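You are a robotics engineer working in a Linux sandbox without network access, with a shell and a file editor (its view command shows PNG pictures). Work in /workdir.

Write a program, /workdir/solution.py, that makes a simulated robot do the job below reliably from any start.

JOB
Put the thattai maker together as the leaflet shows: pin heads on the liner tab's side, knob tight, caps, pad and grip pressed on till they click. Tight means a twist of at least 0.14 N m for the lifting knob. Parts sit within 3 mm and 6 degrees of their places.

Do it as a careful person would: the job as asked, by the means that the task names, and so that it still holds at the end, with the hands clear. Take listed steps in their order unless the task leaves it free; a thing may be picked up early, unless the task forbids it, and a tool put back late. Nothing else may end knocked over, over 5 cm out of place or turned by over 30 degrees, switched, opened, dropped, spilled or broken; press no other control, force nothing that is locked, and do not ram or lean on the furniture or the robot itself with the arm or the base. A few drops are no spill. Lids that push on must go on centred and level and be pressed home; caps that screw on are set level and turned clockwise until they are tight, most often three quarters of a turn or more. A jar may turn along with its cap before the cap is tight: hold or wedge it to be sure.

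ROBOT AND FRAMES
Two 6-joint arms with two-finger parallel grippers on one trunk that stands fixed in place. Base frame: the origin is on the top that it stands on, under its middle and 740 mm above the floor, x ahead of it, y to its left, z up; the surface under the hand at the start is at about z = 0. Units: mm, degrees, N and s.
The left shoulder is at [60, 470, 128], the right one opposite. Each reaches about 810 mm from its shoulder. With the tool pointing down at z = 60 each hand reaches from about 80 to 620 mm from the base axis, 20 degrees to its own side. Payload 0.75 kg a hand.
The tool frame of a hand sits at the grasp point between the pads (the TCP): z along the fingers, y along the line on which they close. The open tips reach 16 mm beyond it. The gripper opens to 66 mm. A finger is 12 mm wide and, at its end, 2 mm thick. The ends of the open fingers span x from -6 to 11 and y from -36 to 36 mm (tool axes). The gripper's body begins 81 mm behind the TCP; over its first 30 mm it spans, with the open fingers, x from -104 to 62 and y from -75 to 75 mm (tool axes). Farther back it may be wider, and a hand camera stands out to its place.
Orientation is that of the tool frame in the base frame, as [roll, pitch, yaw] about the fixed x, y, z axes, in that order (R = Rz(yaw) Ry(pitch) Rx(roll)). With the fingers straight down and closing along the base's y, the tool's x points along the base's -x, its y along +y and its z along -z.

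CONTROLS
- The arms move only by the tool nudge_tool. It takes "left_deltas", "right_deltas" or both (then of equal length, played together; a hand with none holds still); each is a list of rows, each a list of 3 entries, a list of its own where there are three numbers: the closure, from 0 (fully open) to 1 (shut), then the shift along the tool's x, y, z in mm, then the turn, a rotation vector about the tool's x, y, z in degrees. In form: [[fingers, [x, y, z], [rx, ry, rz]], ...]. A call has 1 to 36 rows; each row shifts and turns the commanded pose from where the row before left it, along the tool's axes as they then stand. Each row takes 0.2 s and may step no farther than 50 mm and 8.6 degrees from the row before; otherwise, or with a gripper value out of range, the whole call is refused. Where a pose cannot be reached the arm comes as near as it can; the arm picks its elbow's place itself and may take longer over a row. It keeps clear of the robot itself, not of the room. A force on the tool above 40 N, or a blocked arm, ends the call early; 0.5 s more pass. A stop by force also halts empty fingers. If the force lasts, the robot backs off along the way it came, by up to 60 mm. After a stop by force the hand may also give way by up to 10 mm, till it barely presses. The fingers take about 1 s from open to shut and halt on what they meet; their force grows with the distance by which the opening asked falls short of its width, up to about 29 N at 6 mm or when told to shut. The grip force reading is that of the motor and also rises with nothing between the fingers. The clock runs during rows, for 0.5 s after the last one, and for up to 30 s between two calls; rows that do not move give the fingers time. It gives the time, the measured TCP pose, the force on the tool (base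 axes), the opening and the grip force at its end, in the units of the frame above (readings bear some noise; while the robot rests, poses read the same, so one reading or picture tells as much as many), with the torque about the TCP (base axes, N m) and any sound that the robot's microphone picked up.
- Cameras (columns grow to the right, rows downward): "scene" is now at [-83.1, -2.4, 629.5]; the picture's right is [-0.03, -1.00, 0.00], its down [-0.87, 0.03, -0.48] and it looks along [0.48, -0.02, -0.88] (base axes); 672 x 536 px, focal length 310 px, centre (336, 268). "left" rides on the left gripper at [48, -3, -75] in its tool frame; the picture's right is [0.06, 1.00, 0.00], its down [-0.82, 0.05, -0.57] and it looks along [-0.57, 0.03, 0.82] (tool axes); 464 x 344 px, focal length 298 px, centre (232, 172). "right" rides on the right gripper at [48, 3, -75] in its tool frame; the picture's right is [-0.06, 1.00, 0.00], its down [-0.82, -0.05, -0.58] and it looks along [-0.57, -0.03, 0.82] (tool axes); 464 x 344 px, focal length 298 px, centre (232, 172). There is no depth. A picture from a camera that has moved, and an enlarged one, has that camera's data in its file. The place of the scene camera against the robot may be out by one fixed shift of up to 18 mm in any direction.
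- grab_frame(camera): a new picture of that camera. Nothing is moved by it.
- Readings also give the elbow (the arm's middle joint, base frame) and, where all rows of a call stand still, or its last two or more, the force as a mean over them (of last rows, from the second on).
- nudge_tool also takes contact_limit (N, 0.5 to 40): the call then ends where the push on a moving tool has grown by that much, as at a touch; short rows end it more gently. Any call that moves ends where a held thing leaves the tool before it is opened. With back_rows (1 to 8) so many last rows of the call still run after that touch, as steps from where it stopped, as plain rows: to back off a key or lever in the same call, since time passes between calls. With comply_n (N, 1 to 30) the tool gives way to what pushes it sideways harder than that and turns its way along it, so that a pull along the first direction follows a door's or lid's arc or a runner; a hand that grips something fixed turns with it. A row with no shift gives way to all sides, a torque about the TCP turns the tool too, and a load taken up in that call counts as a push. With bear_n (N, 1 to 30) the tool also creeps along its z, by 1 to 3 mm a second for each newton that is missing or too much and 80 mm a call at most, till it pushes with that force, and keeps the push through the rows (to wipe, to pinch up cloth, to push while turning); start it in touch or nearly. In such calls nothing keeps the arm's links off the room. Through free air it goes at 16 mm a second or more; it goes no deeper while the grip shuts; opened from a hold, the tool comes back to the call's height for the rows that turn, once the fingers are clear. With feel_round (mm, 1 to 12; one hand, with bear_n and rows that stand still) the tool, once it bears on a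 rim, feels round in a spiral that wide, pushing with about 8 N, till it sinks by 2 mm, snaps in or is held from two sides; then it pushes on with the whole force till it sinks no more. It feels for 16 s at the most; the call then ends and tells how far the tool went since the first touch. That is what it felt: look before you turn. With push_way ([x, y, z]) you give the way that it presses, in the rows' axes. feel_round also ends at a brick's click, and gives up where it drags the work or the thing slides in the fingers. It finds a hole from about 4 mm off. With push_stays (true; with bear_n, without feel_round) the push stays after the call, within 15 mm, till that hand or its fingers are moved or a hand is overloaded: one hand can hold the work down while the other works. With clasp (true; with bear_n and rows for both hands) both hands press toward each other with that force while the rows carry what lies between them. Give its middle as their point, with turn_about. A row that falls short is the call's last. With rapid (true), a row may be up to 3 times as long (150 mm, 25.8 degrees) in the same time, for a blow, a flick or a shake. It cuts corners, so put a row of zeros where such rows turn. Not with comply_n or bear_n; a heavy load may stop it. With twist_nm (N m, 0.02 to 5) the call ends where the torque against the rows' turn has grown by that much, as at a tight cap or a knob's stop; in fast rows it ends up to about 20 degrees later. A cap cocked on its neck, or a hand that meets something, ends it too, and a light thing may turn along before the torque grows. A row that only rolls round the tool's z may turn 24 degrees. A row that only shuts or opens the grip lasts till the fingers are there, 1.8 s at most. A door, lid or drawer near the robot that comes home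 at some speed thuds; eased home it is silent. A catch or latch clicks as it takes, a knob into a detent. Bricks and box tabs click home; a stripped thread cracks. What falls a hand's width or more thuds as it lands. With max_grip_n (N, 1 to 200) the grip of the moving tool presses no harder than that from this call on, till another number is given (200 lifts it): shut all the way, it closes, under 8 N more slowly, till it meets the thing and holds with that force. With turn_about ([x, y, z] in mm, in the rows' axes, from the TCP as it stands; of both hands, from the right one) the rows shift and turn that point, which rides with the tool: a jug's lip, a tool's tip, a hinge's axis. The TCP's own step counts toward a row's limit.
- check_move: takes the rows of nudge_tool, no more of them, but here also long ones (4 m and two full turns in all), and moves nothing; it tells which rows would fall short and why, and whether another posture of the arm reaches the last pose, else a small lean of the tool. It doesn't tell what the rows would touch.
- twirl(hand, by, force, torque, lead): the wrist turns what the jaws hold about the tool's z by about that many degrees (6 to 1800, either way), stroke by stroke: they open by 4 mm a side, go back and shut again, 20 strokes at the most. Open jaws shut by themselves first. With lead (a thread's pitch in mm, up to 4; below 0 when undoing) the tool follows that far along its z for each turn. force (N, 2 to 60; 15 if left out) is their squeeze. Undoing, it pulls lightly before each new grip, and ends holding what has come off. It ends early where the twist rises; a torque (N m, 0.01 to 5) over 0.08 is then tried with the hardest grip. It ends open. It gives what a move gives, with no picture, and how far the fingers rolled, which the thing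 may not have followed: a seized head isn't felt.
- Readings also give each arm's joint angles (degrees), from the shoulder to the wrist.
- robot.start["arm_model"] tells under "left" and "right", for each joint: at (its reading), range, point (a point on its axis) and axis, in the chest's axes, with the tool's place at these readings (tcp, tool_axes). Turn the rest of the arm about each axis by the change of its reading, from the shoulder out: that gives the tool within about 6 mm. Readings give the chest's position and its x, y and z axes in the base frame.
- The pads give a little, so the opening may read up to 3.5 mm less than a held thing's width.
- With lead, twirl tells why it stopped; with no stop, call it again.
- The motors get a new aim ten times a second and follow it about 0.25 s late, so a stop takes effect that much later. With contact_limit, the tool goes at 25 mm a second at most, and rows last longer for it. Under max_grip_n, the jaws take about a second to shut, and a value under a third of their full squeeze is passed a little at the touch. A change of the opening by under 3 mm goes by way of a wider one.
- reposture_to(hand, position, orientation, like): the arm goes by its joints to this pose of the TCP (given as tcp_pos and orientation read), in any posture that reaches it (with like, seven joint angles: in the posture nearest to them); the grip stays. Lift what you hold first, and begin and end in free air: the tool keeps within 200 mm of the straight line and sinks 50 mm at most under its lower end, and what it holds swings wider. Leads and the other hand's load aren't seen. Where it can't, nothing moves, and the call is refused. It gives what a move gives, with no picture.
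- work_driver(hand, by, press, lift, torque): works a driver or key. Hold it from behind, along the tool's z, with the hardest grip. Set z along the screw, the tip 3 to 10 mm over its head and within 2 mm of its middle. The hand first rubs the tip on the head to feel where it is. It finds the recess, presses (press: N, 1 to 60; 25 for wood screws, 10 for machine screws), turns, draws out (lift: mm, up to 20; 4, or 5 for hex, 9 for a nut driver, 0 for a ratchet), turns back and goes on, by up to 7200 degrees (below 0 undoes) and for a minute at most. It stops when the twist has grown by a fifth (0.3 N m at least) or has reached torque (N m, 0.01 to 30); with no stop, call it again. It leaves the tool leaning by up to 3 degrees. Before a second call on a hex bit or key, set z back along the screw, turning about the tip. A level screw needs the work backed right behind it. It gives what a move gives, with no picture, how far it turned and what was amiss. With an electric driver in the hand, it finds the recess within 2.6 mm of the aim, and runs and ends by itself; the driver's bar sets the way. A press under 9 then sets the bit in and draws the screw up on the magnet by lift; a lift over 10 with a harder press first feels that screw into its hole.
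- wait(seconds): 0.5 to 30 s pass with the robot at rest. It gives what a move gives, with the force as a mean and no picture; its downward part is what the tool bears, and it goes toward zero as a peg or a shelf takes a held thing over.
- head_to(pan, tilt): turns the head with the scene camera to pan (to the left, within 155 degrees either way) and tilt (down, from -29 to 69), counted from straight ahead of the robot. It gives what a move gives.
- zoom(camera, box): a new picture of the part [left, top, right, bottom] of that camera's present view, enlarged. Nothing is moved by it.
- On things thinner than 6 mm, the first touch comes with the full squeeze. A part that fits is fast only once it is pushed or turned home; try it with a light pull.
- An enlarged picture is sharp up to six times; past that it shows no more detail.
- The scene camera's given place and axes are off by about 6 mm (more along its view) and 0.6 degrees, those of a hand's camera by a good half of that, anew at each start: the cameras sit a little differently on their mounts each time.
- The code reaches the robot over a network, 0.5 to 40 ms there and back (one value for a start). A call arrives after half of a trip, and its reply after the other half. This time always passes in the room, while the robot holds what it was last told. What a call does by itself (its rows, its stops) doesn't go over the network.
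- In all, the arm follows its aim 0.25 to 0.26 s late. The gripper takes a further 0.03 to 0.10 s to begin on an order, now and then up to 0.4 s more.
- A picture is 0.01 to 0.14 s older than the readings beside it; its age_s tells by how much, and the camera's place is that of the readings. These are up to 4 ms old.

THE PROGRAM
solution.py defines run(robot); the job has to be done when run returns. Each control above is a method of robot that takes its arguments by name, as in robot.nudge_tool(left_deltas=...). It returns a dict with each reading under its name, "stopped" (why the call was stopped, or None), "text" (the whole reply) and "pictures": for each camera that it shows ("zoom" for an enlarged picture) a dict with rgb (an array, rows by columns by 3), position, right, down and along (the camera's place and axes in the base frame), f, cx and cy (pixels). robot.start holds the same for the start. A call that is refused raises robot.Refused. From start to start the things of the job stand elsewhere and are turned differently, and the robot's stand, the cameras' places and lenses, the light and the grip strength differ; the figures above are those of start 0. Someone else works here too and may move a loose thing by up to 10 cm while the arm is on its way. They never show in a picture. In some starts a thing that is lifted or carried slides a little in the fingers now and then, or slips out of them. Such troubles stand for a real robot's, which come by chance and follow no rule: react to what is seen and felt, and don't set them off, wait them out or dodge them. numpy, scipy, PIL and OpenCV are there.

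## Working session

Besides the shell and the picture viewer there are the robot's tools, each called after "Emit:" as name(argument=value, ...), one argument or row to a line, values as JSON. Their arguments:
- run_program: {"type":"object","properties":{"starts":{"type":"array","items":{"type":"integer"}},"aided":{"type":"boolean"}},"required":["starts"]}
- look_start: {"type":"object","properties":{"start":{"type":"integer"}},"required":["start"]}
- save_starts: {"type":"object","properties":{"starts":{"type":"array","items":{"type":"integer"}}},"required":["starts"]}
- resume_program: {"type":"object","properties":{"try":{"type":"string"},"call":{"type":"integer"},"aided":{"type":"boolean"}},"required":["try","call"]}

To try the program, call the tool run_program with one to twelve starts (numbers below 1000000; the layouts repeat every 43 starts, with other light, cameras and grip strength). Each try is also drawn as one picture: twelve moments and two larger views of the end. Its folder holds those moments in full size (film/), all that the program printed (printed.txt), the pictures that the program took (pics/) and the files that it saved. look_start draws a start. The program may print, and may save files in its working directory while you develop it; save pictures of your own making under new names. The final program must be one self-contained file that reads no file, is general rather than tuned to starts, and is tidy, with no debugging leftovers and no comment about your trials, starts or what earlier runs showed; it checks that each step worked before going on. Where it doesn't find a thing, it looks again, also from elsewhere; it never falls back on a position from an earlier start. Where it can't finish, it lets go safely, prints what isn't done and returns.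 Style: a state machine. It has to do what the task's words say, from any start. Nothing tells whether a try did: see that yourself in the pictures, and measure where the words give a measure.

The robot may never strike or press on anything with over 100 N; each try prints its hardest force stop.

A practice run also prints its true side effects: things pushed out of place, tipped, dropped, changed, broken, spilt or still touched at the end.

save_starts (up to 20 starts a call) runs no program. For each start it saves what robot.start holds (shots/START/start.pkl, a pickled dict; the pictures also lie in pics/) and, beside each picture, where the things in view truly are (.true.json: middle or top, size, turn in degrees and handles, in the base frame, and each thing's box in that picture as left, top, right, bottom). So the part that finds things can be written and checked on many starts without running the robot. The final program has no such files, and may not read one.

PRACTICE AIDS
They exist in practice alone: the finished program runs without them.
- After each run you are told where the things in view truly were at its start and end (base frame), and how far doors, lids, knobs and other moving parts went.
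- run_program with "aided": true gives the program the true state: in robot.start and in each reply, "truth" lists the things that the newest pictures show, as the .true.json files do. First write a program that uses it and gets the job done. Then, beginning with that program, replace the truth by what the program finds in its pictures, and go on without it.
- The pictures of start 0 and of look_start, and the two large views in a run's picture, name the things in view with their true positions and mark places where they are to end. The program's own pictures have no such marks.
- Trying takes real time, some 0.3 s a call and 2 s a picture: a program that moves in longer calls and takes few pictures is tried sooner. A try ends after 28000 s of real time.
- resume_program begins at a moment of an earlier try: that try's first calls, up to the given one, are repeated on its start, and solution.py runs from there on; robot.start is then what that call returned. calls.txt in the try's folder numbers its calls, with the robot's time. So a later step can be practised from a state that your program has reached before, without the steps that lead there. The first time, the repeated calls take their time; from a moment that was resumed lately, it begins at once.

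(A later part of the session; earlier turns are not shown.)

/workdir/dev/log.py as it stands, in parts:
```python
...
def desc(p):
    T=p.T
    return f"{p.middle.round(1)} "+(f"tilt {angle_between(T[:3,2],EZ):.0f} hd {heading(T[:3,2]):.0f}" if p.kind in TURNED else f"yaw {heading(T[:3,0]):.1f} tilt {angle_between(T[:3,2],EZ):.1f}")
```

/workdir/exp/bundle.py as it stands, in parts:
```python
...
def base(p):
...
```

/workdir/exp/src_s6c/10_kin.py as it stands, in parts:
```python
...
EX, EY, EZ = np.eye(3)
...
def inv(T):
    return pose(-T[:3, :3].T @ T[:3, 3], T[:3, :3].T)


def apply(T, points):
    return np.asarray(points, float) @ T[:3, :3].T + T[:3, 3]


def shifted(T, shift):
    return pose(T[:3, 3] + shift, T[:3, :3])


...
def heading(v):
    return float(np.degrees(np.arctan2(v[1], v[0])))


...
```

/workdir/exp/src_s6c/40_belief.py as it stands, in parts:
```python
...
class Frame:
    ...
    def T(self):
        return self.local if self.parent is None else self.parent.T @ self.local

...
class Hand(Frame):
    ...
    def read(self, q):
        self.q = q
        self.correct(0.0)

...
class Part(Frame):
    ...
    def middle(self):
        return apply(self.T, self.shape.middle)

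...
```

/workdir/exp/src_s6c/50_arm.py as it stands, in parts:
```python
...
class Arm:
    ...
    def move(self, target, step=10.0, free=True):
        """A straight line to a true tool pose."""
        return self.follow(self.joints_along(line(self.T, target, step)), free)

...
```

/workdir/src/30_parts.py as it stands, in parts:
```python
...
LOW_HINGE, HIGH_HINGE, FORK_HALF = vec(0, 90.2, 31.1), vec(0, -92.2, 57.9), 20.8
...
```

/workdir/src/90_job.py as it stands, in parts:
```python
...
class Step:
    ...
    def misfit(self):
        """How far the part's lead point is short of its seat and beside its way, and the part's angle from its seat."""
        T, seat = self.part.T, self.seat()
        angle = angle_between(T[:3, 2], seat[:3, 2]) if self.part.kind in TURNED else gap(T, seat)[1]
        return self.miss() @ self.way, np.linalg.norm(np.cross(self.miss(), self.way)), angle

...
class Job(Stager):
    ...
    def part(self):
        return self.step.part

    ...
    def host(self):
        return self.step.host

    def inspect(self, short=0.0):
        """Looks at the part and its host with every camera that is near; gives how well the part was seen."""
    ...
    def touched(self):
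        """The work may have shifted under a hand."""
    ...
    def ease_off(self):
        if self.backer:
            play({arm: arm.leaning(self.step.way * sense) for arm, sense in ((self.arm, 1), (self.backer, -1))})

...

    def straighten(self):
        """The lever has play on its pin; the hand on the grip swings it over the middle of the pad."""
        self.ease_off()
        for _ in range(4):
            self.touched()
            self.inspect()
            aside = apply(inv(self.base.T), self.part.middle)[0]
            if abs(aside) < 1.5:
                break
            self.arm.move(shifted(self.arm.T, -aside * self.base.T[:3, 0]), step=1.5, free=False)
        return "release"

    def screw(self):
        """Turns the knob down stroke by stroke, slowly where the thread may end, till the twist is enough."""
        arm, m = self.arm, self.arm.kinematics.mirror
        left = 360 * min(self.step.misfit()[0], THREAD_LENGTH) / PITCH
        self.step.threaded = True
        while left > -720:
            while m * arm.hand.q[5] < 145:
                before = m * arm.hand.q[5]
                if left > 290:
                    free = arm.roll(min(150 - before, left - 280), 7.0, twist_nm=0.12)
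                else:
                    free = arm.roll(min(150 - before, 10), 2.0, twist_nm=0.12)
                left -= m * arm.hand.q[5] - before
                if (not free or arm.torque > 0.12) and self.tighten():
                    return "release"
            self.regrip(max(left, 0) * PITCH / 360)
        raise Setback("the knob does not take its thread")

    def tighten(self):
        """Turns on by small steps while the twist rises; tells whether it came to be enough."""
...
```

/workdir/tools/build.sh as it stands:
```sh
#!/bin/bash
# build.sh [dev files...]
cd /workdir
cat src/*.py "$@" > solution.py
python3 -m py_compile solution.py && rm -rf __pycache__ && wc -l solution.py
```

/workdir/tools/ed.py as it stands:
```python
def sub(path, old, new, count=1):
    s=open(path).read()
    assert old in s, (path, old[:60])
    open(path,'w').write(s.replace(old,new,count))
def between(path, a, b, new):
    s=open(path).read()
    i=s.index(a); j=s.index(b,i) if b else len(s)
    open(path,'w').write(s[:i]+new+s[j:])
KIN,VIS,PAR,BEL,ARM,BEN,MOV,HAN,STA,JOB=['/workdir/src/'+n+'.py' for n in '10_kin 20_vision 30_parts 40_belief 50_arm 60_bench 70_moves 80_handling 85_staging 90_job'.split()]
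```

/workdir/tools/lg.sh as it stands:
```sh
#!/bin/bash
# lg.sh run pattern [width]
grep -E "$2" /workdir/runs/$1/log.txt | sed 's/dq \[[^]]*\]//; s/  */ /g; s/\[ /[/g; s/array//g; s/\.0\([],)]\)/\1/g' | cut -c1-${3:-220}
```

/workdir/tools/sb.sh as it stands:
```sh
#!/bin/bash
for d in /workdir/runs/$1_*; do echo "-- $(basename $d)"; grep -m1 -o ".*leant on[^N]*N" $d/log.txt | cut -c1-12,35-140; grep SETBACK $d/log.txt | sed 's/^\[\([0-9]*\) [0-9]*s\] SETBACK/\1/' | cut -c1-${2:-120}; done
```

Emit:
run_program(
  starts=[346,348,353,354,359,350,363,364,365,367,369,373],
)

```text
start 346: the program ran to its end; ended at 1430 s after 1086 calls; force stops 0; side effects: none; picture: runs/040_start346/film.png
truly, at the start (base frame, mm): hinged base middle [324.0, -24.0, 47.0], turned -90.0 degrees; liner disc middle [371.0, -327.0, 24.0], turned -89.0 degrees; top plate middle [309.0, 210.0, 23.0], turned -175.0 degrees; lever arm middle [257.0, -265.0, 32.0], turned -180.0 degrees; hinge pin middle [187.0, -216.0, 32.0], turned 90.0 degrees; hinge pin middle [187.0, -326.0, 32.0], turned 90.0 degrees; pressure pad middle [91.0, 324.0, 7.0], turned -109.0 degrees; lifting knob middle [225.0, 407.0, 14.0], turned -11.0 degrees; hand grip middle [183.0, 211.0, 34.0], turned -90.0 degrees; pin cap middle [229.0, 94.0, 32.0], turned -89.0 degrees; pin cap middle [174.0, 94.0, 32.0], turned -89.0 degrees; checked cloth middle [599.0, -399.0, 16.0], its own corners [[633.0, -364.0, 1.0], [575.0, -300.0, 3.0], [542.0, -469.0, 7.0], [697.0, -483.0, 1.0]], 29% lying open
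truly, at the end (base frame, mm): hinged base middle [302.0, -10.0, 47.0], turned -89.0 degrees; liner disc middle [304.0, -26.0, 44.0], turned -89.0 degrees; top plate middle [317.0, 7.0, 45.0], turned -90.0 degrees; lever arm middle [292.0, -10.0, 69.0], turned -89.0 degrees; hinge pin middle [211.0, -13.0, 69.0], turned -175.0 degrees; hinge pin middle [393.0, -10.0, 43.0], turned -179.0 degrees; pressure pad middle [288.0, -8.0, 55.0], turned 19.0 degrees; lifting knob middle [303.0, 80.0, 55.0], turned 163.0 degrees; hand grip middle [364.0, -9.0, 69.0], turned -83.0 degrees; pin cap middle [210.0, 19.0, 69.0], turned -178.0 degrees; pin cap middle [392.0, 22.0, 43.0], turned -179.0 degrees; checked cloth middle [599.0, -399.0, 16.0], its own corners [[633.0, -364.0, 1.0], [575.0, -300.0, 3.0], [542.0, -469.0, 7.0], [697.0, -483.0, 1.0]], 29% lying open
The thattai maker is put together.

start 348: the program ran to its end; ended at 1368 s after 792 calls; force stops 0; side effects: none; picture: runs/040_start348/film.png
truly, at the start (base frame, mm): hinged base middle [366.0, -19.0, 47.0], turned -91.0 degrees; liner disc middle [400.0, -297.0, 24.0], turned -1.0 degrees; top plate middle [418.0, 240.0, 23.0], turned 85.0 degrees; lever arm middle [292.0, -259.0, 32.0], turned 179.0 degrees; hinge pin middle [223.0, -207.0, 32.0], turned 89.0 degrees; hinge pin middle [221.0, -317.0, 32.0], turned 89.0 degrees; pressure pad middle [128.0, 210.0, 7.0], turned 3.0 degrees; lifting knob middle [136.0, 320.0, 14.0], turned -122.0 degrees; hand grip middle [233.0, 220.0, 34.0], turned -91.0 degrees; pin cap middle [275.0, 102.0, 32.0], turned -91.0 degrees; pin cap middle [220.0, 103.0, 32.0], turned -91.0 degrees; teal parts board middle [347.0, -19.0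, 16.0], turned -91.0 degrees; thattai maker leaflet middle [656.0, 4.0, 133.0], turned -93.0 degrees
truly, at the end (base frame, mm): hinged base middle [301.0, -31.0, 47.0], turned -88.0 degrees; liner disc middle [302.0, -47.0, 44.0], turned -87.0 degrees; top plate middle [315.0, -14.0, 45.0], turned -89.0 degrees; lever arm middle [291.0, -32.0, 69.0], turned -89.0 degrees; hinge pin middle [210.0, -36.0, 69.0], turned -166.0 degrees; hinge pin middle [392.0, -30.0, 43.0], turned -178.0 degrees; pressure pad middle [286.0, -30.0, 55.0], turned 63.0 degrees; lifting knob middle [299.0, 58.0, 55.0], turned 95.0 degrees; hand grip middle [363.0, -30.0, 69.0], turned 85.0 degrees; pin cap middle [208.0, -4.0, 69.0], turned 2.0 degrees; pin cap middle [390.0, 2.0, 43.0], turned 2.0 degrees; checked cloth middle [649.0, -349.0, 16.0], its own corners [[683.0, -314.0, 1.0], [625.0, -250.0, 3.0], [592.0, -419.0, 7.0], [747.0, -433.0, 1.0]], 29% lying open
The thattai maker is put together.

start 353: the program ran to its end; ended at 1351 s after 855 calls; force stops 0; side effects: none; picture: runs/040_start353/film.png
truly, at the start (base frame, mm): hinged base middle [395.0, 28.0, 47.0], turned 174.0 degrees; liner disc middle [392.0, -332.0, 24.0], turned -111.0 degrees; top plate middle [419.0, 393.0, 23.0], turned -160.0 degrees; lever arm middle [269.0, -203.0, 32.0], turned 175.0 degrees; hinge pin middle [203.0, -147.0, 32.0], turned 86.0 degrees; hinge pin middle [194.0, -257.0, 32.0], turned 86.0 degrees; pressure pad middle [175.0, 201.0, 13.0], turned -169.0 degrees; lifting knob middle [234.0, 74.0, 26.0], turned -133.0 degrees; hand grip middle [237.0, 278.0, 34.0], turned -95.0 degrees; pin cap middle [272.0, 158.0, 32.0], turned -95.0 degrees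; pin cap middle [218.0, 162.0, 32.0], turned -95.0 degrees; teal parts board middle [338.0, 33.0, 16.0], turned -95.0 degrees; thattai maker leaflet middle [662.0, -1.0, 133.0], turned -90.0 degrees
truly, at the end (base frame, mm): hinged base middle [303.0, 12.0, 47.0], turned -93.0 degrees; liner disc middle [304.0, -4.0, 44.0], turned -93.0 degrees; top plate middle [320.0, 28.0, 45.0], turned -95.0 degrees; lever arm middle [294.0, 14.0, 69.0], turned -92.0 degrees; hinge pin middle [213.0, 15.0, 69.0], turned 180.0 degrees; hinge pin middle [394.0, 5.0, 43.0], turned -99.0 degrees; pressure pad middle [290.0, 15.0, 55.0], turned 6.0 degrees; lifting knob middle [312.0, 101.0, 55.0], turned -121.0 degrees; hand grip middle [366.0, 11.0, 69.0], turned -66.0 degrees; pin cap middle [214.0, 47.0, 69.0], turned 177.0 degrees; pin cap middle [396.0, 37.0, 43.0], turned -3.0 degrees; checked cloth middle [649.0, -349.0, 16.0], its own corners [[683.0, -314.0, 1.0], [625.0, -250.0, 3.0], [592.0, -419.0, 7.0], [747.0, -433.0, 1.0]], 29% lying open
The thattai maker is put together.

start 354: the program ran to its end; ended at 1309 s after 706 calls; force stops 0; side effects: none; picture: runs/040_start354/film.png
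truly, at the start (base frame, mm): hinged base middle [377.0, -23.0, 47.0], turned -7.0 degrees; liner disc middle [393.0, -359.0, 24.0], turned -5.0 degrees; top plate middle [361.0, 270.0, 23.0], turned 121.0 degrees; lever arm middle [257.0, -251.0, 32.0], turned 179.0 degrees; hinge pin middle [188.0, -199.0, 32.0], turned 89.0 degrees; hinge pin middle [186.0, -309.0, 32.0], turned 89.0 degrees; pressure pad middle [109.0, 357.0, 7.0], turned 49.0 degrees; lifting knob middle [187.0, 68.0, 26.0], turned -95.0 degrees; hand grip middle [196.0, 228.0, 34.0], turned -91.0 degrees; pin cap middle [239.0, 110.0, 32.0], turned -91.0 degrees; pin cap middle [184.0, 111.0, 32.0], turned -91.0 degrees; teal parts board middle [312.0, -11.0, 16.0], turned -91.0 degrees; thattai maker leaflet middle [621.0, -63.0, 133.0], turned -89.0 degrees
truly, at the end (base frame, mm): hinged base middle [285.0, -3.0, 47.0], turned -86.0 degrees; liner disc middle [288.0, -18.0, 44.0], turned -85.0 degrees; top plate middle [300.0, 15.0, 45.0], turned -87.0 degrees; lever arm middle [275.0, -5.0, 69.0], turned -87.0 degrees; hinge pin middle [195.0, -12.0, 69.0], turned -156.0 degrees; hinge pin middle [376.0, 1.0, 43.0], turned -176.0 degrees; pressure pad middle [271.0, -2.0, 55.0], turned -55.0 degrees; lifting knob middle [282.0, 86.0, 55.0], turned 80.0 degrees; hand grip middle [347.0, -1.0, 69.0], turned -49.0 degrees; pin cap middle [374.0, 33.0, 43.0], turned 4.0 degrees; pin cap middle [192.0, 20.0, 69.0], turned -175.0 degrees; checked cloth middle [599.0, -399.0, 16.0], its own corners [[633.0, -364.0, 1.0], [575.0, -300.0, 3.0], [542.0, -469.0, 7.0], [697.0, -483.0, 1.0]], 29% lying open
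The thattai maker is put together.

start 359: the program ran to its end; ended at 1304 s after 695 calls; force stops 0; side effects: none; picture: runs/040_start359/film.png
truly, at the start (base frame, mm): hinged base middle [364.0, 16.0, 47.0], turned -91.0 degrees; liner disc middle [424.0, -324.0, 24.0], turned 108.0 degrees; top plate middle [260.0, 434.0, 19.0], turned 87.0 degrees; lever arm middle [293.0, -224.0, 32.0], turned 179.0 degrees; hinge pin middle [223.0, -173.0, 32.0], turned 89.0 degrees; hinge pin middle [222.0, -283.0, 32.0], turned 89.0 degrees; pressure pad middle [173.0, 229.0, 13.0], turned 66.0 degrees; lifting knob middle [334.0, 144.0, 26.0], turned 37.0 degrees; hand grip middle [228.0, 253.0, 34.0], turned -91.0 degrees; pin cap middle [272.0, 136.0, 32.0], turned -91.0 degrees; pin cap middle [217.0, 137.0, 32.0], turned -91.0 degrees; checked cloth middle [649.0, -349.0, 16.0], its own corners [[683.0, -314.0, 1.0], [625.0, -250.0, 3.0], [592.0, -419.0, 7.0], [747.0, -433.0, 1.0]], 29% lying open; teal parts board middle [345.0, 16.0, 16.0], turned -91.0 degrees
truly, at the end (base frame, mm): hinged base middle [308.0, -3.0, 47.0], turned -87.0 degrees; liner disc middle [310.0, -19.0, 44.0], turned -86.0 degrees; top plate middle [323.0, 15.0, 45.0], turned -88.0 degrees; lever arm middle [298.0, -4.0, 69.0], turned -87.0 degrees; hinge pin middle [399.0, 0.0, 43.0], turned -96.0 degrees; hinge pin middle [217.0, -10.0, 69.0], turned -179.0 degrees; pressure pad middle [294.0, -2.0, 55.0], turned -150.0 degrees; lifting knob middle [306.0, 87.0, 55.0], turned -73.0 degrees; hand grip middle [370.0, 0.0, 69.0], turned 86.0 degrees; pin cap middle [216.0, 22.0, 69.0], turned 3.0 degrees; pin cap middle [397.0, 32.0, 43.0],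 turned 4.0 degrees; checked cloth middle [649.0, -349.0, 16.0], its own corners [[683.0, -314.0, 1.0], [625.0, -250.0, 3.0], [592.0, -419.0, 7.0], [747.0, -433.0, 1.0]], 29% lying open
The thattai maker is put together.

start 350: the program ran to its end; ended at 1393 s after 807 calls; force stops 0; side effects: none; picture: runs/040_start350/film.png
truly, at the start (base frame, mm): hinged base middle [292.0, -103.0, 47.0], turned 94.0 degrees; liner disc middle [390.0, -316.0, 24.0], turned -90.0 degrees; top plate middle [376.0, 204.0, 23.0], turned -90.0 degrees; lever arm middle [260.0, -293.0, 32.0], turned -180.0 degrees; hinge pin middle [190.0, -243.0, 32.0], turned 90.0 degrees; hinge pin middle [190.0, -353.0, 32.0], turned 90.0 degrees; pressure pad middle [111.0, 274.0, 7.0], turned 12.0 degrees; lifting knob middle [111.0, 193.0, 14.0], turned -91.0 degrees; hand grip middle [187.0, 184.0, 34.0], turned -90.0 degrees; pin cap middle [233.0, 67.0, 32.0], turned -90.0 degrees; pin cap middle [178.0, 67.0, 32.0], turned -90.0 degrees; teal parts board middle [308.0, -52.0, 16.0], turned -90.0 degrees; thattai maker leaflet middle [610.0, -57.0, 133.0], turned -92.0 degrees
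truly, at the end (base frame, mm): hinged base middle [315.0, -44.0, 47.0], turned -86.0 degrees; liner disc middle [317.0, -60.0, 44.0], turned -85.0 degrees; top plate middle [330.0, -25.0, 45.0], turned -87.0 degrees; lever arm middle [305.0, -45.0, 69.0], turned -86.0 degrees; hinge pin middle [224.0, -53.0, 69.0], turned -175.0 degrees; hinge pin middle [406.0, -38.0, 43.0], turned -144.0 degrees; pressure pad middle [301.0, -42.0, 55.0], turned -171.0 degrees; lifting knob middle [311.0, 46.0, 55.0], turned -50.0 degrees; hand grip middle [377.0, -40.0, 69.0], turned 93.0 degrees; pin cap middle [222.0, -21.0, 69.0], turned -175.0 degrees; pin cap middle [403.0, -6.0, 43.0], turned 5.0 degrees; checked cloth middle [599.0, -399.0, 16.0], its own corners [[633.0, -364.0, 1.0], [575.0, -300.0, 3.0], [542.0, -469.0, 7.0], [697.0, -483.0, 1.0]], 29% lying open
high pin: the pin is not where it was
The thattai maker is put together.

start 363: the program ran to its end; ended at 1285 s after 702 calls; force stops 0; side effects: none; picture: runs/040_start363/film.png
truly, at the start (base frame, mm): hinged base middle [371.0, 20.0, 47.0], turned -89.0 degrees; liner disc middle [437.0, -244.0, 24.0], turned -89.0 degrees; top plate middle [431.0, 255.0, 23.0], turned -6.0 degrees; lever arm middle [306.0, -222.0, 32.0], turned -179.0 degrees; hinge pin middle [235.0, -173.0, 32.0], turned 91.0 degrees; hinge pin middle [237.0, -283.0, 32.0], turned 91.0 degrees; pressure pad middle [268.0, 200.0, 19.0], turned -78.0 degrees; lifting knob middle [215.0, 180.0, 26.0], turned 87.0 degrees; hand grip middle [228.0, 254.0, 34.0], turned -89.0 degrees; pin cap middle [275.0, 138.0, 32.0], turned -89.0 degrees; pin cap middle [220.0, 137.0, 32.0], turned -89.0 degrees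; teal parts board middle [352.0, 20.0, 16.0], turned -89.0 degrees; thattai maker leaflet middle [645.0, 12.0, 133.0], turned -91.0 degrees
truly, at the end (base frame, mm): hinged base middle [302.0, -1.0, 47.0], turned -88.0 degrees; liner disc middle [304.0, -16.0, 44.0], turned -88.0 degrees; top plate middle [317.0, 17.0, 45.0], turned -90.0 degrees; lever arm middle [292.0, -1.0, 69.0], turned -89.0 degrees; hinge pin middle [211.0, -5.0, 69.0], turned -7.0 degrees; hinge pin middle [393.0, 0.0, 43.0], turned -98.0 degrees; pressure pad middle [288.0, 1.0, 55.0], turned 12.0 degrees; lifting knob middle [302.0, 89.0, 55.0], turned 142.0 degrees; hand grip middle [364.0, 0.0, 69.0], turned 82.0 degrees; pin cap middle [210.0, 27.0, 69.0], turned 2.0 degrees; pin cap middle [392.0, 32.0, 43.0], turned 2.0 degrees; checked cloth middle [649.0, -349.0, 16.0], its own corners [[683.0, -314.0, 1.0], [625.0, -250.0, 3.0], [592.0, -419.0, 7.0], [747.0, -433.0, 1.0]], 29% lying open
plate: the plate is not where it was
high pin: the right hand does not hold the pin
The thattai maker is put together.

start 364: the program ran to its end; ended at 1421 s after 1445 calls; force stops 0; side effects: none; picture: runs/040_start364/film.png
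truly, at the start (base frame, mm): hinged base middle [306.0, -24.0, 47.0], turned -89.0 degrees; liner disc middle [437.0, -299.0, 24.0], turned -11.0 degrees; top plate middle [425.0, 285.0, 23.0], turned -90.0 degrees; lever arm middle [305.0, -211.0, 32.0], turned 180.0 degrees; hinge pin middle [235.0, -161.0, 32.0], turned 90.0 degrees; hinge pin middle [235.0, -271.0, 32.0], turned 90.0 degrees; pressure pad middle [207.0, 423.0, 7.0], turned -173.0 degrees; lifting knob middle [350.0, 448.0, 14.0], turned 180.0 degrees; hand grip middle [235.0, 266.0, 34.0], turned -90.0 degrees; pin cap middle [280.0, 149.0, 32.0], turned -90.0 degrees; pin cap middle [225.0, 149.0, 32.0], turned -90.0 degrees; teal parts board middle [355.0, 30.0, 16.0], turned -90.0 degrees; thattai maker leaflet middle [663.0, 117.0, 133.0], turned -87.0 degrees
truly, at the end (base frame, mm): hinged base middle [295.0, -10.0, 47.0], turned -92.0 degrees; liner disc middle [295.0, -26.0, 44.0], turned -92.0 degrees; top plate middle [312.0, 7.0, 45.0], turned -94.0 degrees; lever arm middle [285.0, -10.0, 69.0], turned -93.0 degrees; hinge pin middle [204.0, -8.0, 69.0], turned -174.0 degrees; hinge pin middle [386.0, -15.0, 43.0], turned -8.0 degrees; pressure pad middle [281.0, -7.0, 55.0], turned 127.0 degrees; lifting knob middle [302.0, 80.0, 55.0], turned 47.0 degrees; hand grip middle [357.0, -13.0, 69.0], turned -25.0 degrees; pin cap middle [205.0, 24.0, 69.0], turned 179.0 degrees; pin cap middle [387.0, 17.0, 43.0], turned -2.0 degrees; checked cloth middle [649.0, -349.0, 16.0], its own corners [[683.0, -314.0, 1.0], [625.0, -250.0, 3.0], [592.0, -419.0, 7.0], [747.0, -433.0, 1.0]], 29% lying open
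The thattai maker is put together.

start 365: the program ran to its end; ended at 1318 s after 882 calls; force stops 0; side effects: none; picture: runs/040_start365/film.png
truly, at the start (base frame, mm): hinged base middle [324.0, 80.0, 47.0], turned -90.0 degrees; liner disc middle [403.0, -116.0, 24.0], turned -95.0 degrees; top plate middle [347.0, 348.0, 23.0], turned -75.0 degrees; lever arm middle [255.0, -161.0, 32.0], turned -180.0 degrees; hinge pin middle [185.0, -111.0, 32.0], turned 90.0 degrees; hinge pin middle [185.0, -221.0, 32.0], turned 90.0 degrees; pressure pad middle [78.0, 279.0, 7.0], turned -101.0 degrees; lifting knob middle [115.0, 343.0, 14.0], turned 18.0 degrees; hand grip middle [185.0, 316.0, 34.0], turned -90.0 degrees; pin cap middle [230.0, 199.0, 32.0], turned -90.0 degrees; pin cap middle [175.0, 199.0, 32.0], turned -90.0 degrees; checked cloth middle [599.0, -299.0, 16.0], its own corners [[633.0, -264.0, 1.0], [575.0, -200.0, 3.0], [542.0, -369.0, 7.0], [697.0, -383.0, 1.0]], 29% lying open; teal parts board middle [305.0, 80.0, 16.0], turned -90.0 degrees
truly, at the end (base frame, mm): hinged base middle [324.0, 82.0, 47.0], turned -90.0 degrees; liner disc middle [325.0, 66.0, 44.0], turned -89.0 degrees; top plate middle [340.0, 99.0, 45.0], turned -91.0 degrees; lever arm middle [314.0, 83.0, 69.0], turned -89.0 degrees; hinge pin middle [233.0, 80.0, 69.0], turned -180.0 degrees; hinge pin middle [415.0, 81.0, 43.0], turned -56.0 degrees; pressure pad middle [310.0, 84.0, 55.0], turned 110.0 degrees; lifting knob middle [326.0, 172.0, 55.0], turned -129.0 degrees; hand grip middle [386.0, 84.0, 69.0], turned 90.0 degrees; pin cap middle [233.0, 112.0, 69.0], turned -180.0 degrees; pin cap middle [415.0, 113.0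, 43.0], turned 0.0 degrees; checked cloth middle [599.0, -299.0, 16.0], its own corners [[633.0, -264.0, 1.0], [575.0, -200.0, 3.0], [542.0, -369.0, 7.0], [697.0, -383.0, 1.0]], 29% lying open; teal parts board middle [305.0, 80.0, 16.0], turned -90.0 degrees
The thattai maker is put together.

start 367: the program ran to its end; ended at 1382 s after 1034 calls; force stops 0; side effects: none; picture: runs/040_start367/film.png
truly, at the start (base frame, mm): hinged base middle [318.0, 3.0, 47.0], turned -91.0 degrees; liner disc middle [371.0, -362.0, 24.0], turned -89.0 degrees; top plate middle [370.0, 253.0, 23.0], turned -25.0 degrees; lever arm middle [247.0, -238.0, 32.0], turned 179.0 degrees; hinge pin middle [178.0, -187.0, 32.0], turned 89.0 degrees; hinge pin middle [177.0, -297.0, 32.0], turned 89.0 degrees; pressure pad middle [217.0, 315.0, 19.0], turned -137.0 degrees; lifting knob middle [90.0, 311.0, 14.0], turned -95.0 degrees; hand grip middle [181.0, 240.0, 34.0], turned -91.0 degrees; pin cap middle [225.0, 123.0, 32.0], turned -90.0 degrees; pin cap middle [170.0, 123.0, 32.0], turned -90.0 degrees; teal parts board middle [299.0, 3.0, 16.0], turned -91.0 degrees; thattai maker leaflet middle [612.0, 23.0, 133.0], turned -90.0 degrees
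truly, at the end (base frame, mm): hinged base middle [318.0, 6.0, 47.0], turned -90.0 degrees; liner disc middle [319.0, -8.0, 44.0], turned -89.0 degrees; top plate middle [333.0, 23.0, 45.0], turned -92.0 degrees; lever arm middle [308.0, 5.0, 69.0], turned -91.0 degrees; hinge pin middle [227.0, 5.0, 69.0], turned 1.0 degrees; hinge pin middle [409.0, 4.0, 43.0], turned 180.0 degrees; pressure pad middle [304.0, 8.0, 55.0], turned 131.0 degrees; lifting knob middle [321.0, 96.0, 55.0], turned -135.0 degrees; hand grip middle [380.0, 4.0, 69.0], turned -90.0 degrees; pin cap middle [227.0, 37.0, 69.0], turned 179.0 degrees; pin cap middle [409.0, 36.0, 43.0], turned 0.0 degrees; checked cloth middle [599.0, -399.0, 16.0], its own corners [[633.0, -364.0, 1.0], [575.0, -300.0, 3.0], [542.0, -469.0, 7.0], [697.0, -483.0, 1.0]], 29% lying open
plate: the left hand does not hold the plate
The thattai maker is put together.

start 369: the program ran to its end; ended at 1423 s after 1452 calls; force stops 0; side effects: none; picture: runs/040_start369/film.png
truly, at the start (base frame, mm): hinged base middle [390.0, -24.0, 47.0], turned 95.0 degrees; liner disc middle [396.0, -257.0, 24.0], turned 70.0 degrees; top plate middle [430.0, 379.0, 23.0], turned -172.0 degrees; lever arm middle [280.0, -215.0, 32.0], turned 178.0 degrees; hinge pin middle [212.0, -163.0, 32.0], turned 89.0 degrees; hinge pin middle [208.0, -273.0, 32.0], turned 89.0 degrees; pressure pad middle [186.0, 452.0, 7.0], turned 26.0 degrees; lifting knob middle [286.0, 314.0, 26.0], turned -1.0 degrees; hand grip middle [224.0, 264.0, 34.0], turned -92.0 degrees; pin cap middle [265.0, 146.0, 32.0], turned -92.0 degrees; pin cap middle [210.0, 147.0, 32.0], turned -92.0 degrees; checked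 cloth middle [649.0, -349.0, 16.0], its own corners [[683.0, -314.0, 1.0], [625.0, -250.0, 3.0], [592.0, -419.0, 7.0], [747.0, -433.0, 1.0]], 29% lying open
truly, at the end (base frame, mm): hinged base middle [303.0, 11.0, 47.0], turned -87.0 degrees; liner disc middle [306.0, -5.0, 44.0], turned -87.0 degrees; top plate middle [318.0, 29.0, 45.0], turned -89.0 degrees; lever arm middle [293.0, 11.0, 69.0], turned -87.0 degrees; hinge pin middle [212.0, 5.0, 69.0], turned -177.0 degrees; hinge pin middle [394.0, 14.0, 43.0], turned -177.0 degrees; pressure pad middle [289.0, 13.0, 55.0], turned -48.0 degrees; lifting knob middle [302.0, 101.0, 55.0], turned -124.0 degrees; hand grip middle [365.0, 14.0, 69.0], turned 47.0 degrees; pin cap middle [211.0, 37.0, 69.0], turned 3.0 degrees; pin cap middle [393.0, 46.0, 43.0], turned 7.0 degrees; checked cloth middle [649.0, -349.0, 16.0], its own corners [[683.0, -314.0, 1.0], [625.0, -250.0, 3.0], [592.0, -419.0, 7.0], [747.0, -433.0, 1.0]], 29% lying open
The thattai maker is put together.

start 373: the program ran to its end; ended at 1438 s after 844 calls; force stops 0; side effects: none; picture: runs/040_start373/film.png
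truly, at the start (base frame, mm): hinged base middle [336.0, 9.0, 47.0], turned -90.0 degrees; liner disc middle [381.0, -296.0, 24.0], turned 172.0 degrees; top plate middle [387.0, 265.0, 23.0], turned -90.0 degrees; lever arm middle [265.0, -231.0, 32.0], turned 180.0 degrees; hinge pin middle [196.0, -181.0, 32.0], turned 89.0 degrees; hinge pin middle [195.0, -291.0, 32.0], turned 89.0 degrees; pressure pad middle [82.0, 270.0, 7.0], turned 0.0 degrees; lifting knob middle [132.0, 366.0, 14.0], turned 42.0 degrees; hand grip middle [198.0, 246.0, 34.0], turned -90.0 degrees; pin cap middle [242.0, 129.0, 32.0], turned -90.0 degrees; pin cap middle [187.0, 129.0, 32.0], turned -90.0 degrees; teal parts board middle [317.0, 10.0, 16.0], turned -90.0 degrees; thattai maker leaflet middle [619.0, 38.0, 133.0], turned -91.0 degrees
truly, at the end (base frame, mm): hinged base middle [299.0, 0.0, 47.0], turned -88.0 degrees; liner disc middle [300.0, -16.0, 44.0], turned -87.0 degrees; top plate middle [314.0, 17.0, 45.0], turned -89.0 degrees; lever arm middle [288.0, -1.0, 69.0], turned -88.0 degrees; hinge pin middle [208.0, -6.0, 69.0], turned 178.0 degrees; hinge pin middle [389.0, 1.0, 43.0], turned -178.0 degrees; pressure pad middle [284.0, 1.0, 55.0], turned -149.0 degrees; lifting knob middle [298.0, 89.0, 55.0], turned 5.0 degrees; hand grip middle [360.0, 2.0, 69.0], turned 87.0 degrees; pin cap middle [207.0, 26.0, 69.0], turned 3.0 degrees; pin cap middle [388.0, 33.0, 43.0], turned 2.0 degrees; checked cloth middle [599.0, -349.0, 16.0], its own corners [[633.0, -314.0, 1.0], [575.0, -250.0, 3.0], [542.0, -419.0, 7.0], [697.0, -433.0, 1.0]], 29% lying open
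The thattai maker is put together.
```

```bash
cd /workdir && cp -r src exp/src_s7a && tools/sb.sh 040
```

```text
-- 040_start346
-- 040_start348
-- 040_start350
604  high pin regrasp the pin is not where it was @ relay pick pinch confirm
-- 040_start353
-- 040_start354
-- 040_start359
-- 040_start363
104  plate fetch the plate is not where it was @ pick pinch confirm
516  high pin fetch the right hand does not hold the pin @ lift check_hold
-- 040_start364
-- 040_start365
-- 040_start367
87  plate fetch the left hand does not hold the plate @ lift check_hold
-- 040_start369
-- 040_start373
```

```bash
cd /workdir; grep -n "KNUCKLE\|PAD_SEAT\|KNOB_SEAT\|HINGE" src/30_parts.py | cut -c1-200 | head -5; tools/lg.sh 040_start363 'DONE' 250; cat dev/job.py | cut -c1-260 | head -50; grep -n "def leaning" -A12 src/50_arm.py; grep -n "def roll" -A12 src/50_arm.py
```

```text
8:LOW_HINGE, HIGH_HINGE, FORK_HALF = vec(0, 90.2, 31.1), vec(0, -92.2, 57.9), 20.8
10:KNOB_SEAT, PAD_SEAT, KNUCKLE = vec(-88.1, 0, 6.2), vec(0, -15, 14), vec(0, 90.2, 9)
17:    for hinge, radius, foot in ((LOW_HINGE, 10, 102.5), (HIGH_HINGE, 11.1, -103.5)):
39:                    box((-101.1, -68), (-11.9, 11.9), (0.9, 6.2), 0.7), lathe([(0, 2.8), (9.1, 2.8)], 2, KNOB_SEAT, 16),
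40:                    lathe([(-10.1, 9.2), (10.1, 9.2)], 0, KNUCKLE), lathe([(-10.12, 4.3), (10.12, 4.3)], 0, KNUCKLE),
[101 202s] DONE liner [0.2 0. 0.4] base [302.9 15.5 49.1] yaw -87.9 tilt 0.0
[162 315s] DONE plate [-0.3 0.6 0.3] base [303.1 15.6 49.1] yaw -87.8 tilt 0.0
[214 399s] DONE low pin [0. 0.6 0.4] base [303.1 15.6 49.1] yaw -87.8 tilt 0.0
[269 500s] DONE low cap [0.4 0.3 0.3] base [302.9 15.6 49.1] yaw -87.8 tilt 0.0
[431 817s] DONE knob [-0.6 0.9 0.5] base [302.4 16.8 49.1] yaw -87.2 tilt 0.1
[468 885s] DONE pad [0.4 0.1 0.2] base [302.3 16.7 49.1] yaw -87.2 tilt 0.1
[505 953s] DONE lever [-0.9 1.2 1.1] base [302.2 16.6 49.1] yaw -87.3 tilt 0.1
[574 1065s] DONE high pin [0.1 0.3 0.8] base [302.1 18.1 49.1] yaw -86.6 tilt 0.0
[627 1159s] DONE high cap [0.2 0.1 0.5] base [301.7 19.1 49.1] yaw -87.0 tilt 0.0
[695 1271s] DONE grip [0.2 0.2 0.6] base [302.3 19. 49.1] yaw -88.4 tilt 0.0

def _wrap(cls,name,after):
    f=getattr(cls,name)
    def g(self,*a,**k):
        t=time.process_time();r=f(self,*a,**k);after(self,r,a,time.process_time()-t);return r
    setattr(cls,name,g)
def _state(name):
    f=getattr(Job,name)
    def g(self):
        dbg('=====',name,self.step.name)
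        try: return f(self)
        except Exception as e:
            dbg('SETBACK','' if isinstance(e,Setback) else 'BUG '+repr(e),self.step.name,name,e,'@',' '.join(f'{x.name}' for x in traceback.extract_tb(e.__traceback__)[2:] if x.name!='g'));raise
    setattr(Job,name,g)
for _n in 'take_stock search place_base fetch regrasp present insert back_up press straighten screw release verify recover review give_up'.split():
    if hasattr(Job,_n): _state(_n)
def _inhand(a):
    if not a or not a.load: return ''
    D=inv(a.grasp.pinch)@a.load.local@a.grasp.tool@a.grasp.pinch
    return f'inhand {D[:3,3].round(1)} {rotvec(D).round(1)}'
_wrap(Job,'inspect',lambda s,r,a,t:dbg('INS',s.step.name,a,f'seen {r:.2f}',np.round(s.step.misfit(),1),_inhand(s.arm)))
_wrap(Job,'verify',lambda s,r,a,t:dbg('DONE',s.step.name,np.round(s.step.misfit(),1),'base',desc(s.base)))
_wrap(Bench,'survey',lambda s,r,a,t:dbg('SURVEY missing',[n for n,p in s.parts.items() if not p.known],'leaflet',s.leaflet[0] is LEAFLET,s.leaflet[1][:3,3].round(),'base',desc(s.base),'pad',desc(s.parts['pad']),'knob',desc(s.parts['knob']),f'{t:.0f}s'))
_wrap(Handler,'pinch',lambda s,r,a,t:dbg('PINCH',a[0].side,a[1].kind,desc(a[1]),'w',a[0].width,'q',a[0].hand.q.round(0),'tilt',round(angle_between(a[0].T[:3,2],-EZ)),'off',(inv(a[0].T)@a[1].T@a[2].tool)[:3,3].round(1)))
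_wrap(Stager,'lay_down',lambda s,r,a,t:dbg('LAID',a[1][:3,3].round(0),a[1][:3,2].round(1)))
_wrap(Stager,'slide_base',lambda s,r,a,t:dbg('SLID',desc(s.base),round(s.site_cost(s.base.T),2)))
_wrap(Stager,'best_stroke',lambda s,r,a,t:r and dbg('STROKE',a,round(r[0],2),r[1].side,len(r[3]),r[3][-1][:3,3],round(heading(r[3][-1][:3,0])),f'{t:.0f}s'))
_wrap(Stager,'best_layout',lambda s,r,a,t:dbg('LAYOUT',len(a[1]),len(a[2]),r and round(r[0],2),f'{t:.0f}s'))
_wrap(Job,'fittings',lambda s,r,a,t:dbg('FITTINGS',sorted((round(float(c),1),x.side[0]) for c,x,g in r)[:3]))
_wrap(Arm,'roll',lambda s,r,a,t:dbg('ROLL',np.round(a,1),r,'q',round(s.hand.q[5],1),'lag',round(s.hand.q[5]-s.kinematics.inverse(s.command)[5],2),'tq',round(s.torque,2)))
_wrap(Arm,'leaning',lambda s,r,a,t:len(a)>1 and dbg('LEAN',s.side,a[0].round(1),s.T[:3,3].round(1)))
_run=run
def run(robot):
    try: _run(Spy(robot))
    except Exception as e:
        dbg('SETBACK CRASH',repr(e),' '.join(f'{x.name}:{x.lineno}' for x in traceback.extract_tb(e.__traceback__)[2:] if x.name!='g'));print('CRASH',repr(e))
153:    def leaning(self, force, advancing=False):
154-        """Commands under which the tool, where it stands, comes to push with a force."""
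155-        J = self.kinematics.jacobian(self.hand.q + self.hand.error_at(self.hand.q))
156-        sense = np.clip(np.linalg.solve(J, np.r_[unit(force), 0, 0, 0]) / 0.05, -1, 1) * advancing
157-        goal = self.command_for(self.hand.q, sense, force)
158-        return [blend(self.command, goal, share) for share in (0.2, 0.4, 0.6, 0.8, 1, 1, 1)]
159-
160-    def roll(self, degrees, step, **options):
161-        """Turns the last joint alone, by so many degrees a row."""
162-        angles = np.linspace(0, degrees, int(np.ceil(abs(degrees) / step)) + 1)[1:]
163-        return play({self: [self.command @ pose(rotation=rot(EZ * angle)) for angle in angles]}, **options)
164-
165-    def follow(self, path, free=True):
160:    def roll(self, degrees, step, **options):
161-        """Turns the last joint alone, by so many degrees a row."""
162-        angles = np.linspace(0, degrees, int(np.ceil(abs(degrees) / step)) + 1)[1:]
163-        return play({self: [self.command @ pose(rotation=rot(EZ * angle)) for angle in angles]}, **options)
164-
165-    def follow(self, path, free=True):
166-        """Goes through joint readings, then slackens so that nothing creeps. In free air it learns the leads."""
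167-        start = self.hand.q
168-        before = ([start] + path)[-2]
169-        last = np.abs(path[-1] - before).max()
170-        path = path[:-1] + [path[-1] + (before - path[-1]) * rest / last for rest in (1.0, 0.45, 0.15) if rest < 0.7 * last] + path[-1:]
171-        senses = [np.clip((q - before) * min(len(path), 8) / 0.08, -1, 1) for before, q in zip([start] + path, path)]
172-        stages = [(start, senses[0])] + list(zip(path, senses)) + [(path[-1], senses[-1])] * 2 + [(path[-1], np.zeros(6))]
```

```bash
cd /workdir && cat > /tmp/e.py <<'E'
exec(open('/workdir/tools/ed.py').read())
between(JOB,"    def straighten(self","    def screw(self",'''    def straighten(self):
        """The plate and the lever have play on their pins; the hand on the knob or the grip swings them to the middle."""
        self.ease_off()
        for _ in range(4):
            self.touched()
            self.inspect()
            radius = apply(inv(self.base.T), self.part.middle) - (LOW_HINGE if self.host.kind == "plate" else HIGH_HINGE)
            skew = (radius[0] - apply(inv(self.host.T), self.part.middle)[0]) / radius[1]
            if abs(skew) < 0.01:
                break
            self.arm.move(shifted(self.arm.T, self.base.T[:3, :3] @ np.cross(EZ * skew, radius)), step=1.5, free=False)
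        return "release"

''')
sub(JOB,'''and self.tighten():
                    return "release"''','''and self.tighten():
                    return "straighten"''')
sub('/workdir/dev/job.py',"np.round(s.step.misfit(),1),'base',desc(s.base)))","np.round(s.step.misfit(),1),'base',desc(s.base),[(n,(inv(s.base.T)@s.parts[n].T)[:2,3].round(1).tolist(),round(float(heading((inv(s.base.T)@s.parts[n].T)[:3,0])),1)) for n in('liner','plate','lever') if s.parts[n].parent is s.base]))")
E
python3 /tmp/e.py; tools/build.sh dev/log.py dev/job.py; python3 exp/dry.py 22
```

```text
2275 solution.py
22 1002s cpu16 slid1 laid0 OK
```

Emit:
run_program(
  starts=[366,370],
)

```text
start 366: the program ran to its end; ended at 1289 s after 726 calls; force stops 0; side effects: none; picture: runs/041_start366/film.png
truly, at the start (base frame, mm): hinged base middle [353.0, -43.0, 47.0], turned -90.0 degrees; liner disc middle [395.0, -312.0, 24.0], turned -81.0 degrees; top plate middle [405.0, 212.0, 23.0], turned -90.0 degrees; lever arm middle [282.0, -284.0, 32.0], turned 180.0 degrees; hinge pin middle [212.0, -233.0, 32.0], turned 89.0 degrees; hinge pin middle [212.0, -343.0, 32.0], turned 89.0 degrees; pressure pad middle [154.0, 156.0, 7.0], turned -131.0 degrees; lifting knob middle [343.0, 330.0, 26.0], turned 143.0 degrees; hand grip middle [216.0, 193.0, 34.0], turned -90.0 degrees; pin cap middle [260.0, 76.0, 32.0], turned -90.0 degrees; pin cap middle [205.0, 77.0, 32.0], turned -90.0 degrees; teal parts board middle [334.0, -43.0, 16.0], turned -90.0 degrees; thattai maker leaflet middle [671.0, -72.0, 133.0], turned -90.0 degrees
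truly, at the end (base frame, mm): hinged base middle [316.0, -35.0, 47.0], turned -88.0 degrees; liner disc middle [318.0, -50.0, 44.0], turned -87.0 degrees; top plate middle [331.0, -18.0, 45.0], turned -89.0 degrees; lever arm middle [306.0, -37.0, 69.0], turned -89.0 degrees; hinge pin middle [225.0, -41.0, 69.0], turned -161.0 degrees; hinge pin middle [407.0, -34.0, 43.0], turned -178.0 degrees; pressure pad middle [302.0, -34.0, 55.0], turned 77.0 degrees; lifting knob middle [315.0, 54.0, 55.0], turned -156.0 degrees; hand grip middle [378.0, -35.0, 69.0], turned 90.0 degrees; pin cap middle [223.0, -9.0, 69.0], turned -176.0 degrees; pin cap middle [406.0, -1.0, 43.0], turned 3.0 degrees; checked cloth middle [649.0, -399.0, 16.0], its own corners [[683.0, -364.0, 1.0], [625.0, -300.0, 3.0], [592.0, -469.0, 7.0], [747.0, -483.0, 1.0]], 29% lying open
knob: the knob lies otherwise than it seemed
The thattai maker is put together.

start 370: the program ran to its end; ended at 1541 s after 1020 calls; force stops 0; side effects: none; picture: runs/041_start370/film.png
truly, at the start (base frame, mm): hinged base middle [376.0, -25.0, 47.0], turned -91.0 degrees; liner disc middle [432.0, -291.0, 24.0], turned -91.0 degrees; top plate middle [435.0, 240.0, 23.0], turned -175.0 degrees; lever arm middle [302.0, -265.0, 32.0], turned 179.0 degrees; hinge pin middle [233.0, -213.0, 32.0], turned 89.0 degrees; hinge pin middle [231.0, -323.0, 32.0], turned 89.0 degrees; pressure pad middle [243.0, -11.0, 19.0], turned -9.0 degrees; lifting knob middle [285.0, 334.0, 26.0], turned -100.0 degrees; hand grip middle [241.0, 213.0, 34.0], turned -91.0 degrees; pin cap middle [284.0, 96.0, 32.0], turned -91.0 degrees; pin cap middle [229.0, 97.0, 32.0], turned -91.0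 degrees; teal parts board middle [357.0, -25.0, 16.0], turned -91.0 degrees; thattai maker leaflet middle [664.0, 74.0, 133.0], turned -88.0 degrees
truly, at the end (base frame, mm): hinged base middle [321.0, -26.0, 47.0], turned -88.0 degrees; liner disc middle [323.0, -42.0, 44.0], turned -87.0 degrees; top plate middle [336.0, -9.0, 45.0], turned -89.0 degrees; lever arm middle [311.0, -29.0, 69.0], turned -89.0 degrees; hinge pin middle [412.0, -25.0, 43.0], turned -19.0 degrees; hinge pin middle [230.0, -32.0, 70.0], turned -177.0 degrees; pressure pad middle [307.0, -25.0, 55.0], turned -129.0 degrees; lifting knob middle [319.0, 63.0, 55.0], turned -66.0 degrees; hand grip middle [383.0, -28.0, 69.0], turned 89.0 degrees; pin cap middle [410.0, 7.0, 43.0], turned 2.0 degrees; pin cap middle [228.0, 0.0, 70.0], turned -177.0 degrees; checked cloth middle [649.0, -349.0, 16.0], its own corners [[683.0, -314.0, 1.0], [625.0, -250.0, 3.0], [592.0, -419.0, 7.0], [747.0, -433.0, 1.0]], 29% lying open
The thattai maker is put together.
```

```bash
cd /workdir && tools/sb.sh 041; for s in 366 370; do tools/lg.sh 041_start$s 'DONE (low cap|knob|pad|grip)' 250 | sed 's/base.*tilt//'; awk '/===== straighten knob/,/===== verify knob/' runs/041_start$s/log.txt | grep -E 'mv|>>' | cut -c1-140 | head -6; done
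```

```text
-- 041_start366
276  knob fetch the knob lies otherwise than it seemed @ pick pinch confirm reconsider
-- 041_start370
[273 481s] DONE low cap [0.7 0.5 0.3]  0.0 [('liner', [-0.3, 0.1], 0.2), ('plate', [-0.8, -0.2], 0)]
[451 821s] DONE knob [-0.4 0.1 0.9]  0.0 [('liner', [-0.3, 0.1], 0.2), ('plate', [-1.8, -0.2], -1.5)]
[497 907s] DONE pad [0.5 0. 0.2]  0.0 [('liner', [-0.3, 0.1], 0.2), ('plate', [-1.9, -0.1], -1.4)]
[719 1277s] DONE grip [0.4 0.6 0.5]  0.0 [('liner', [-0.3, 0.1], 0.2), ('plate', [-1.9, -0.1], -1.4), ('lever', [0, -91.9], -0.7)]
[431 798s]    mv l 2 C [323.5  60.2  71.2] err [1.64 1.76 0.  ] dq [-0.27 -0.06  0.1  -0.02  0.05 -0.36] w 26.5 
[435 801s]    mv l 2 C [323.4  60.   71.3] err [1.55 1.67 0.2 ] dq [-0.25 -0.07  0.07 -0.02  0.09 -0.25] w 26.5 
[439 804s]    mv l 2 C [323.6  60.1  71.4] err [1.71 1.74 0.1 ] dq [-0.24 -0.13  0.21 -0.1  -0.09 -0.31] w 26.5 
[443 807s]    mv l 2 C [323.5  60.1  71.3] err [ 1.6   1.72 -0.1 ] dq [-0.22 -0.06  0.13 -0.12  0.02 -0.18] w 26.5 
[447 817s]    mv r 20  [ 329.7 -450.7  250.4] err [-0.37 -0.67  0.33] dq [-0.23 -0.29  0.19  0.12 -0.24 -0.07] w 65.7 
[448 820s]    mv l 8  [322.9  59.9 118.1] err [-1.06 -0.24 -0.25] dq [ 0.14 -0.24  0.44 -0.05 -0.43 -0.5 ] w 42.4 
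[531 705s] DONE low cap [0.9 0.5 0.1]  0.1 [('liner', [0, -0.2], 0.1), ('plate', [-0.1, 0.7], 0.5)]
[727 1066s] DONE knob [0.7 0.7 0.9]  0.1 [('liner', [0, -0.2], 0.1), ('plate', [-1.6, -0.5], -0.8)]
[764 1136s] DONE pad [0.3 0.1 0.3]  0.1 [('liner', [0, -0.2], 0.1), ('plate', [-2, -0.5], -0.9)]
[1013 1528s] DONE grip [0.9 1.8 1.2]  0.1 [('liner', [0, -0.2], 0.1), ('plate', [-2, -0.5], -0.9), ('lever', [0.5, -92.7], -1.1)]
[707 1043s]    mv l 2 C [306.2  69.9  71.4] err [1.18 1.68 0.01] dq [-0.22 -0.08  0.14 -0.02  0.05  0.09] w 26.5 
[711 1046s]    mv l 2 C [305.8  70.1  71.6] err [1.29 1.81 0.11] dq [-0.24 -0.1   0.15 -0.02  0.05 -0.13] w 26.5 
[715 1049s]    mv l 2 C [305.9  69.9  71.6] err [ 1.59  1.51 -0.09] dq [-0.25 -0.07  0.15 -0.   -0.07 -0.15] w 26.5 
[719 1052s]    mv l 2 C [304.9  70.   72.5] err [0.68 1.6  1.11] dq [-0.15 -0.12 -0.02 -0.03  0.34  0.05] w 26.5 
[723 1062s]    mv r 20  [ 329.7 -449.6  250.5] err [-0.3   0.39  0.5 ] dq [-0.15 -0.24  0.12  0.32 -0.18 -0.25] w 65.8 
[724 1065s]    mv l 8  [303.9  70.6 119.5] err [-0.8   0.37 -0.11] dq [ 0.01 -0.07  0.14  0.12  0.05 -0.17] w 41.4 
```

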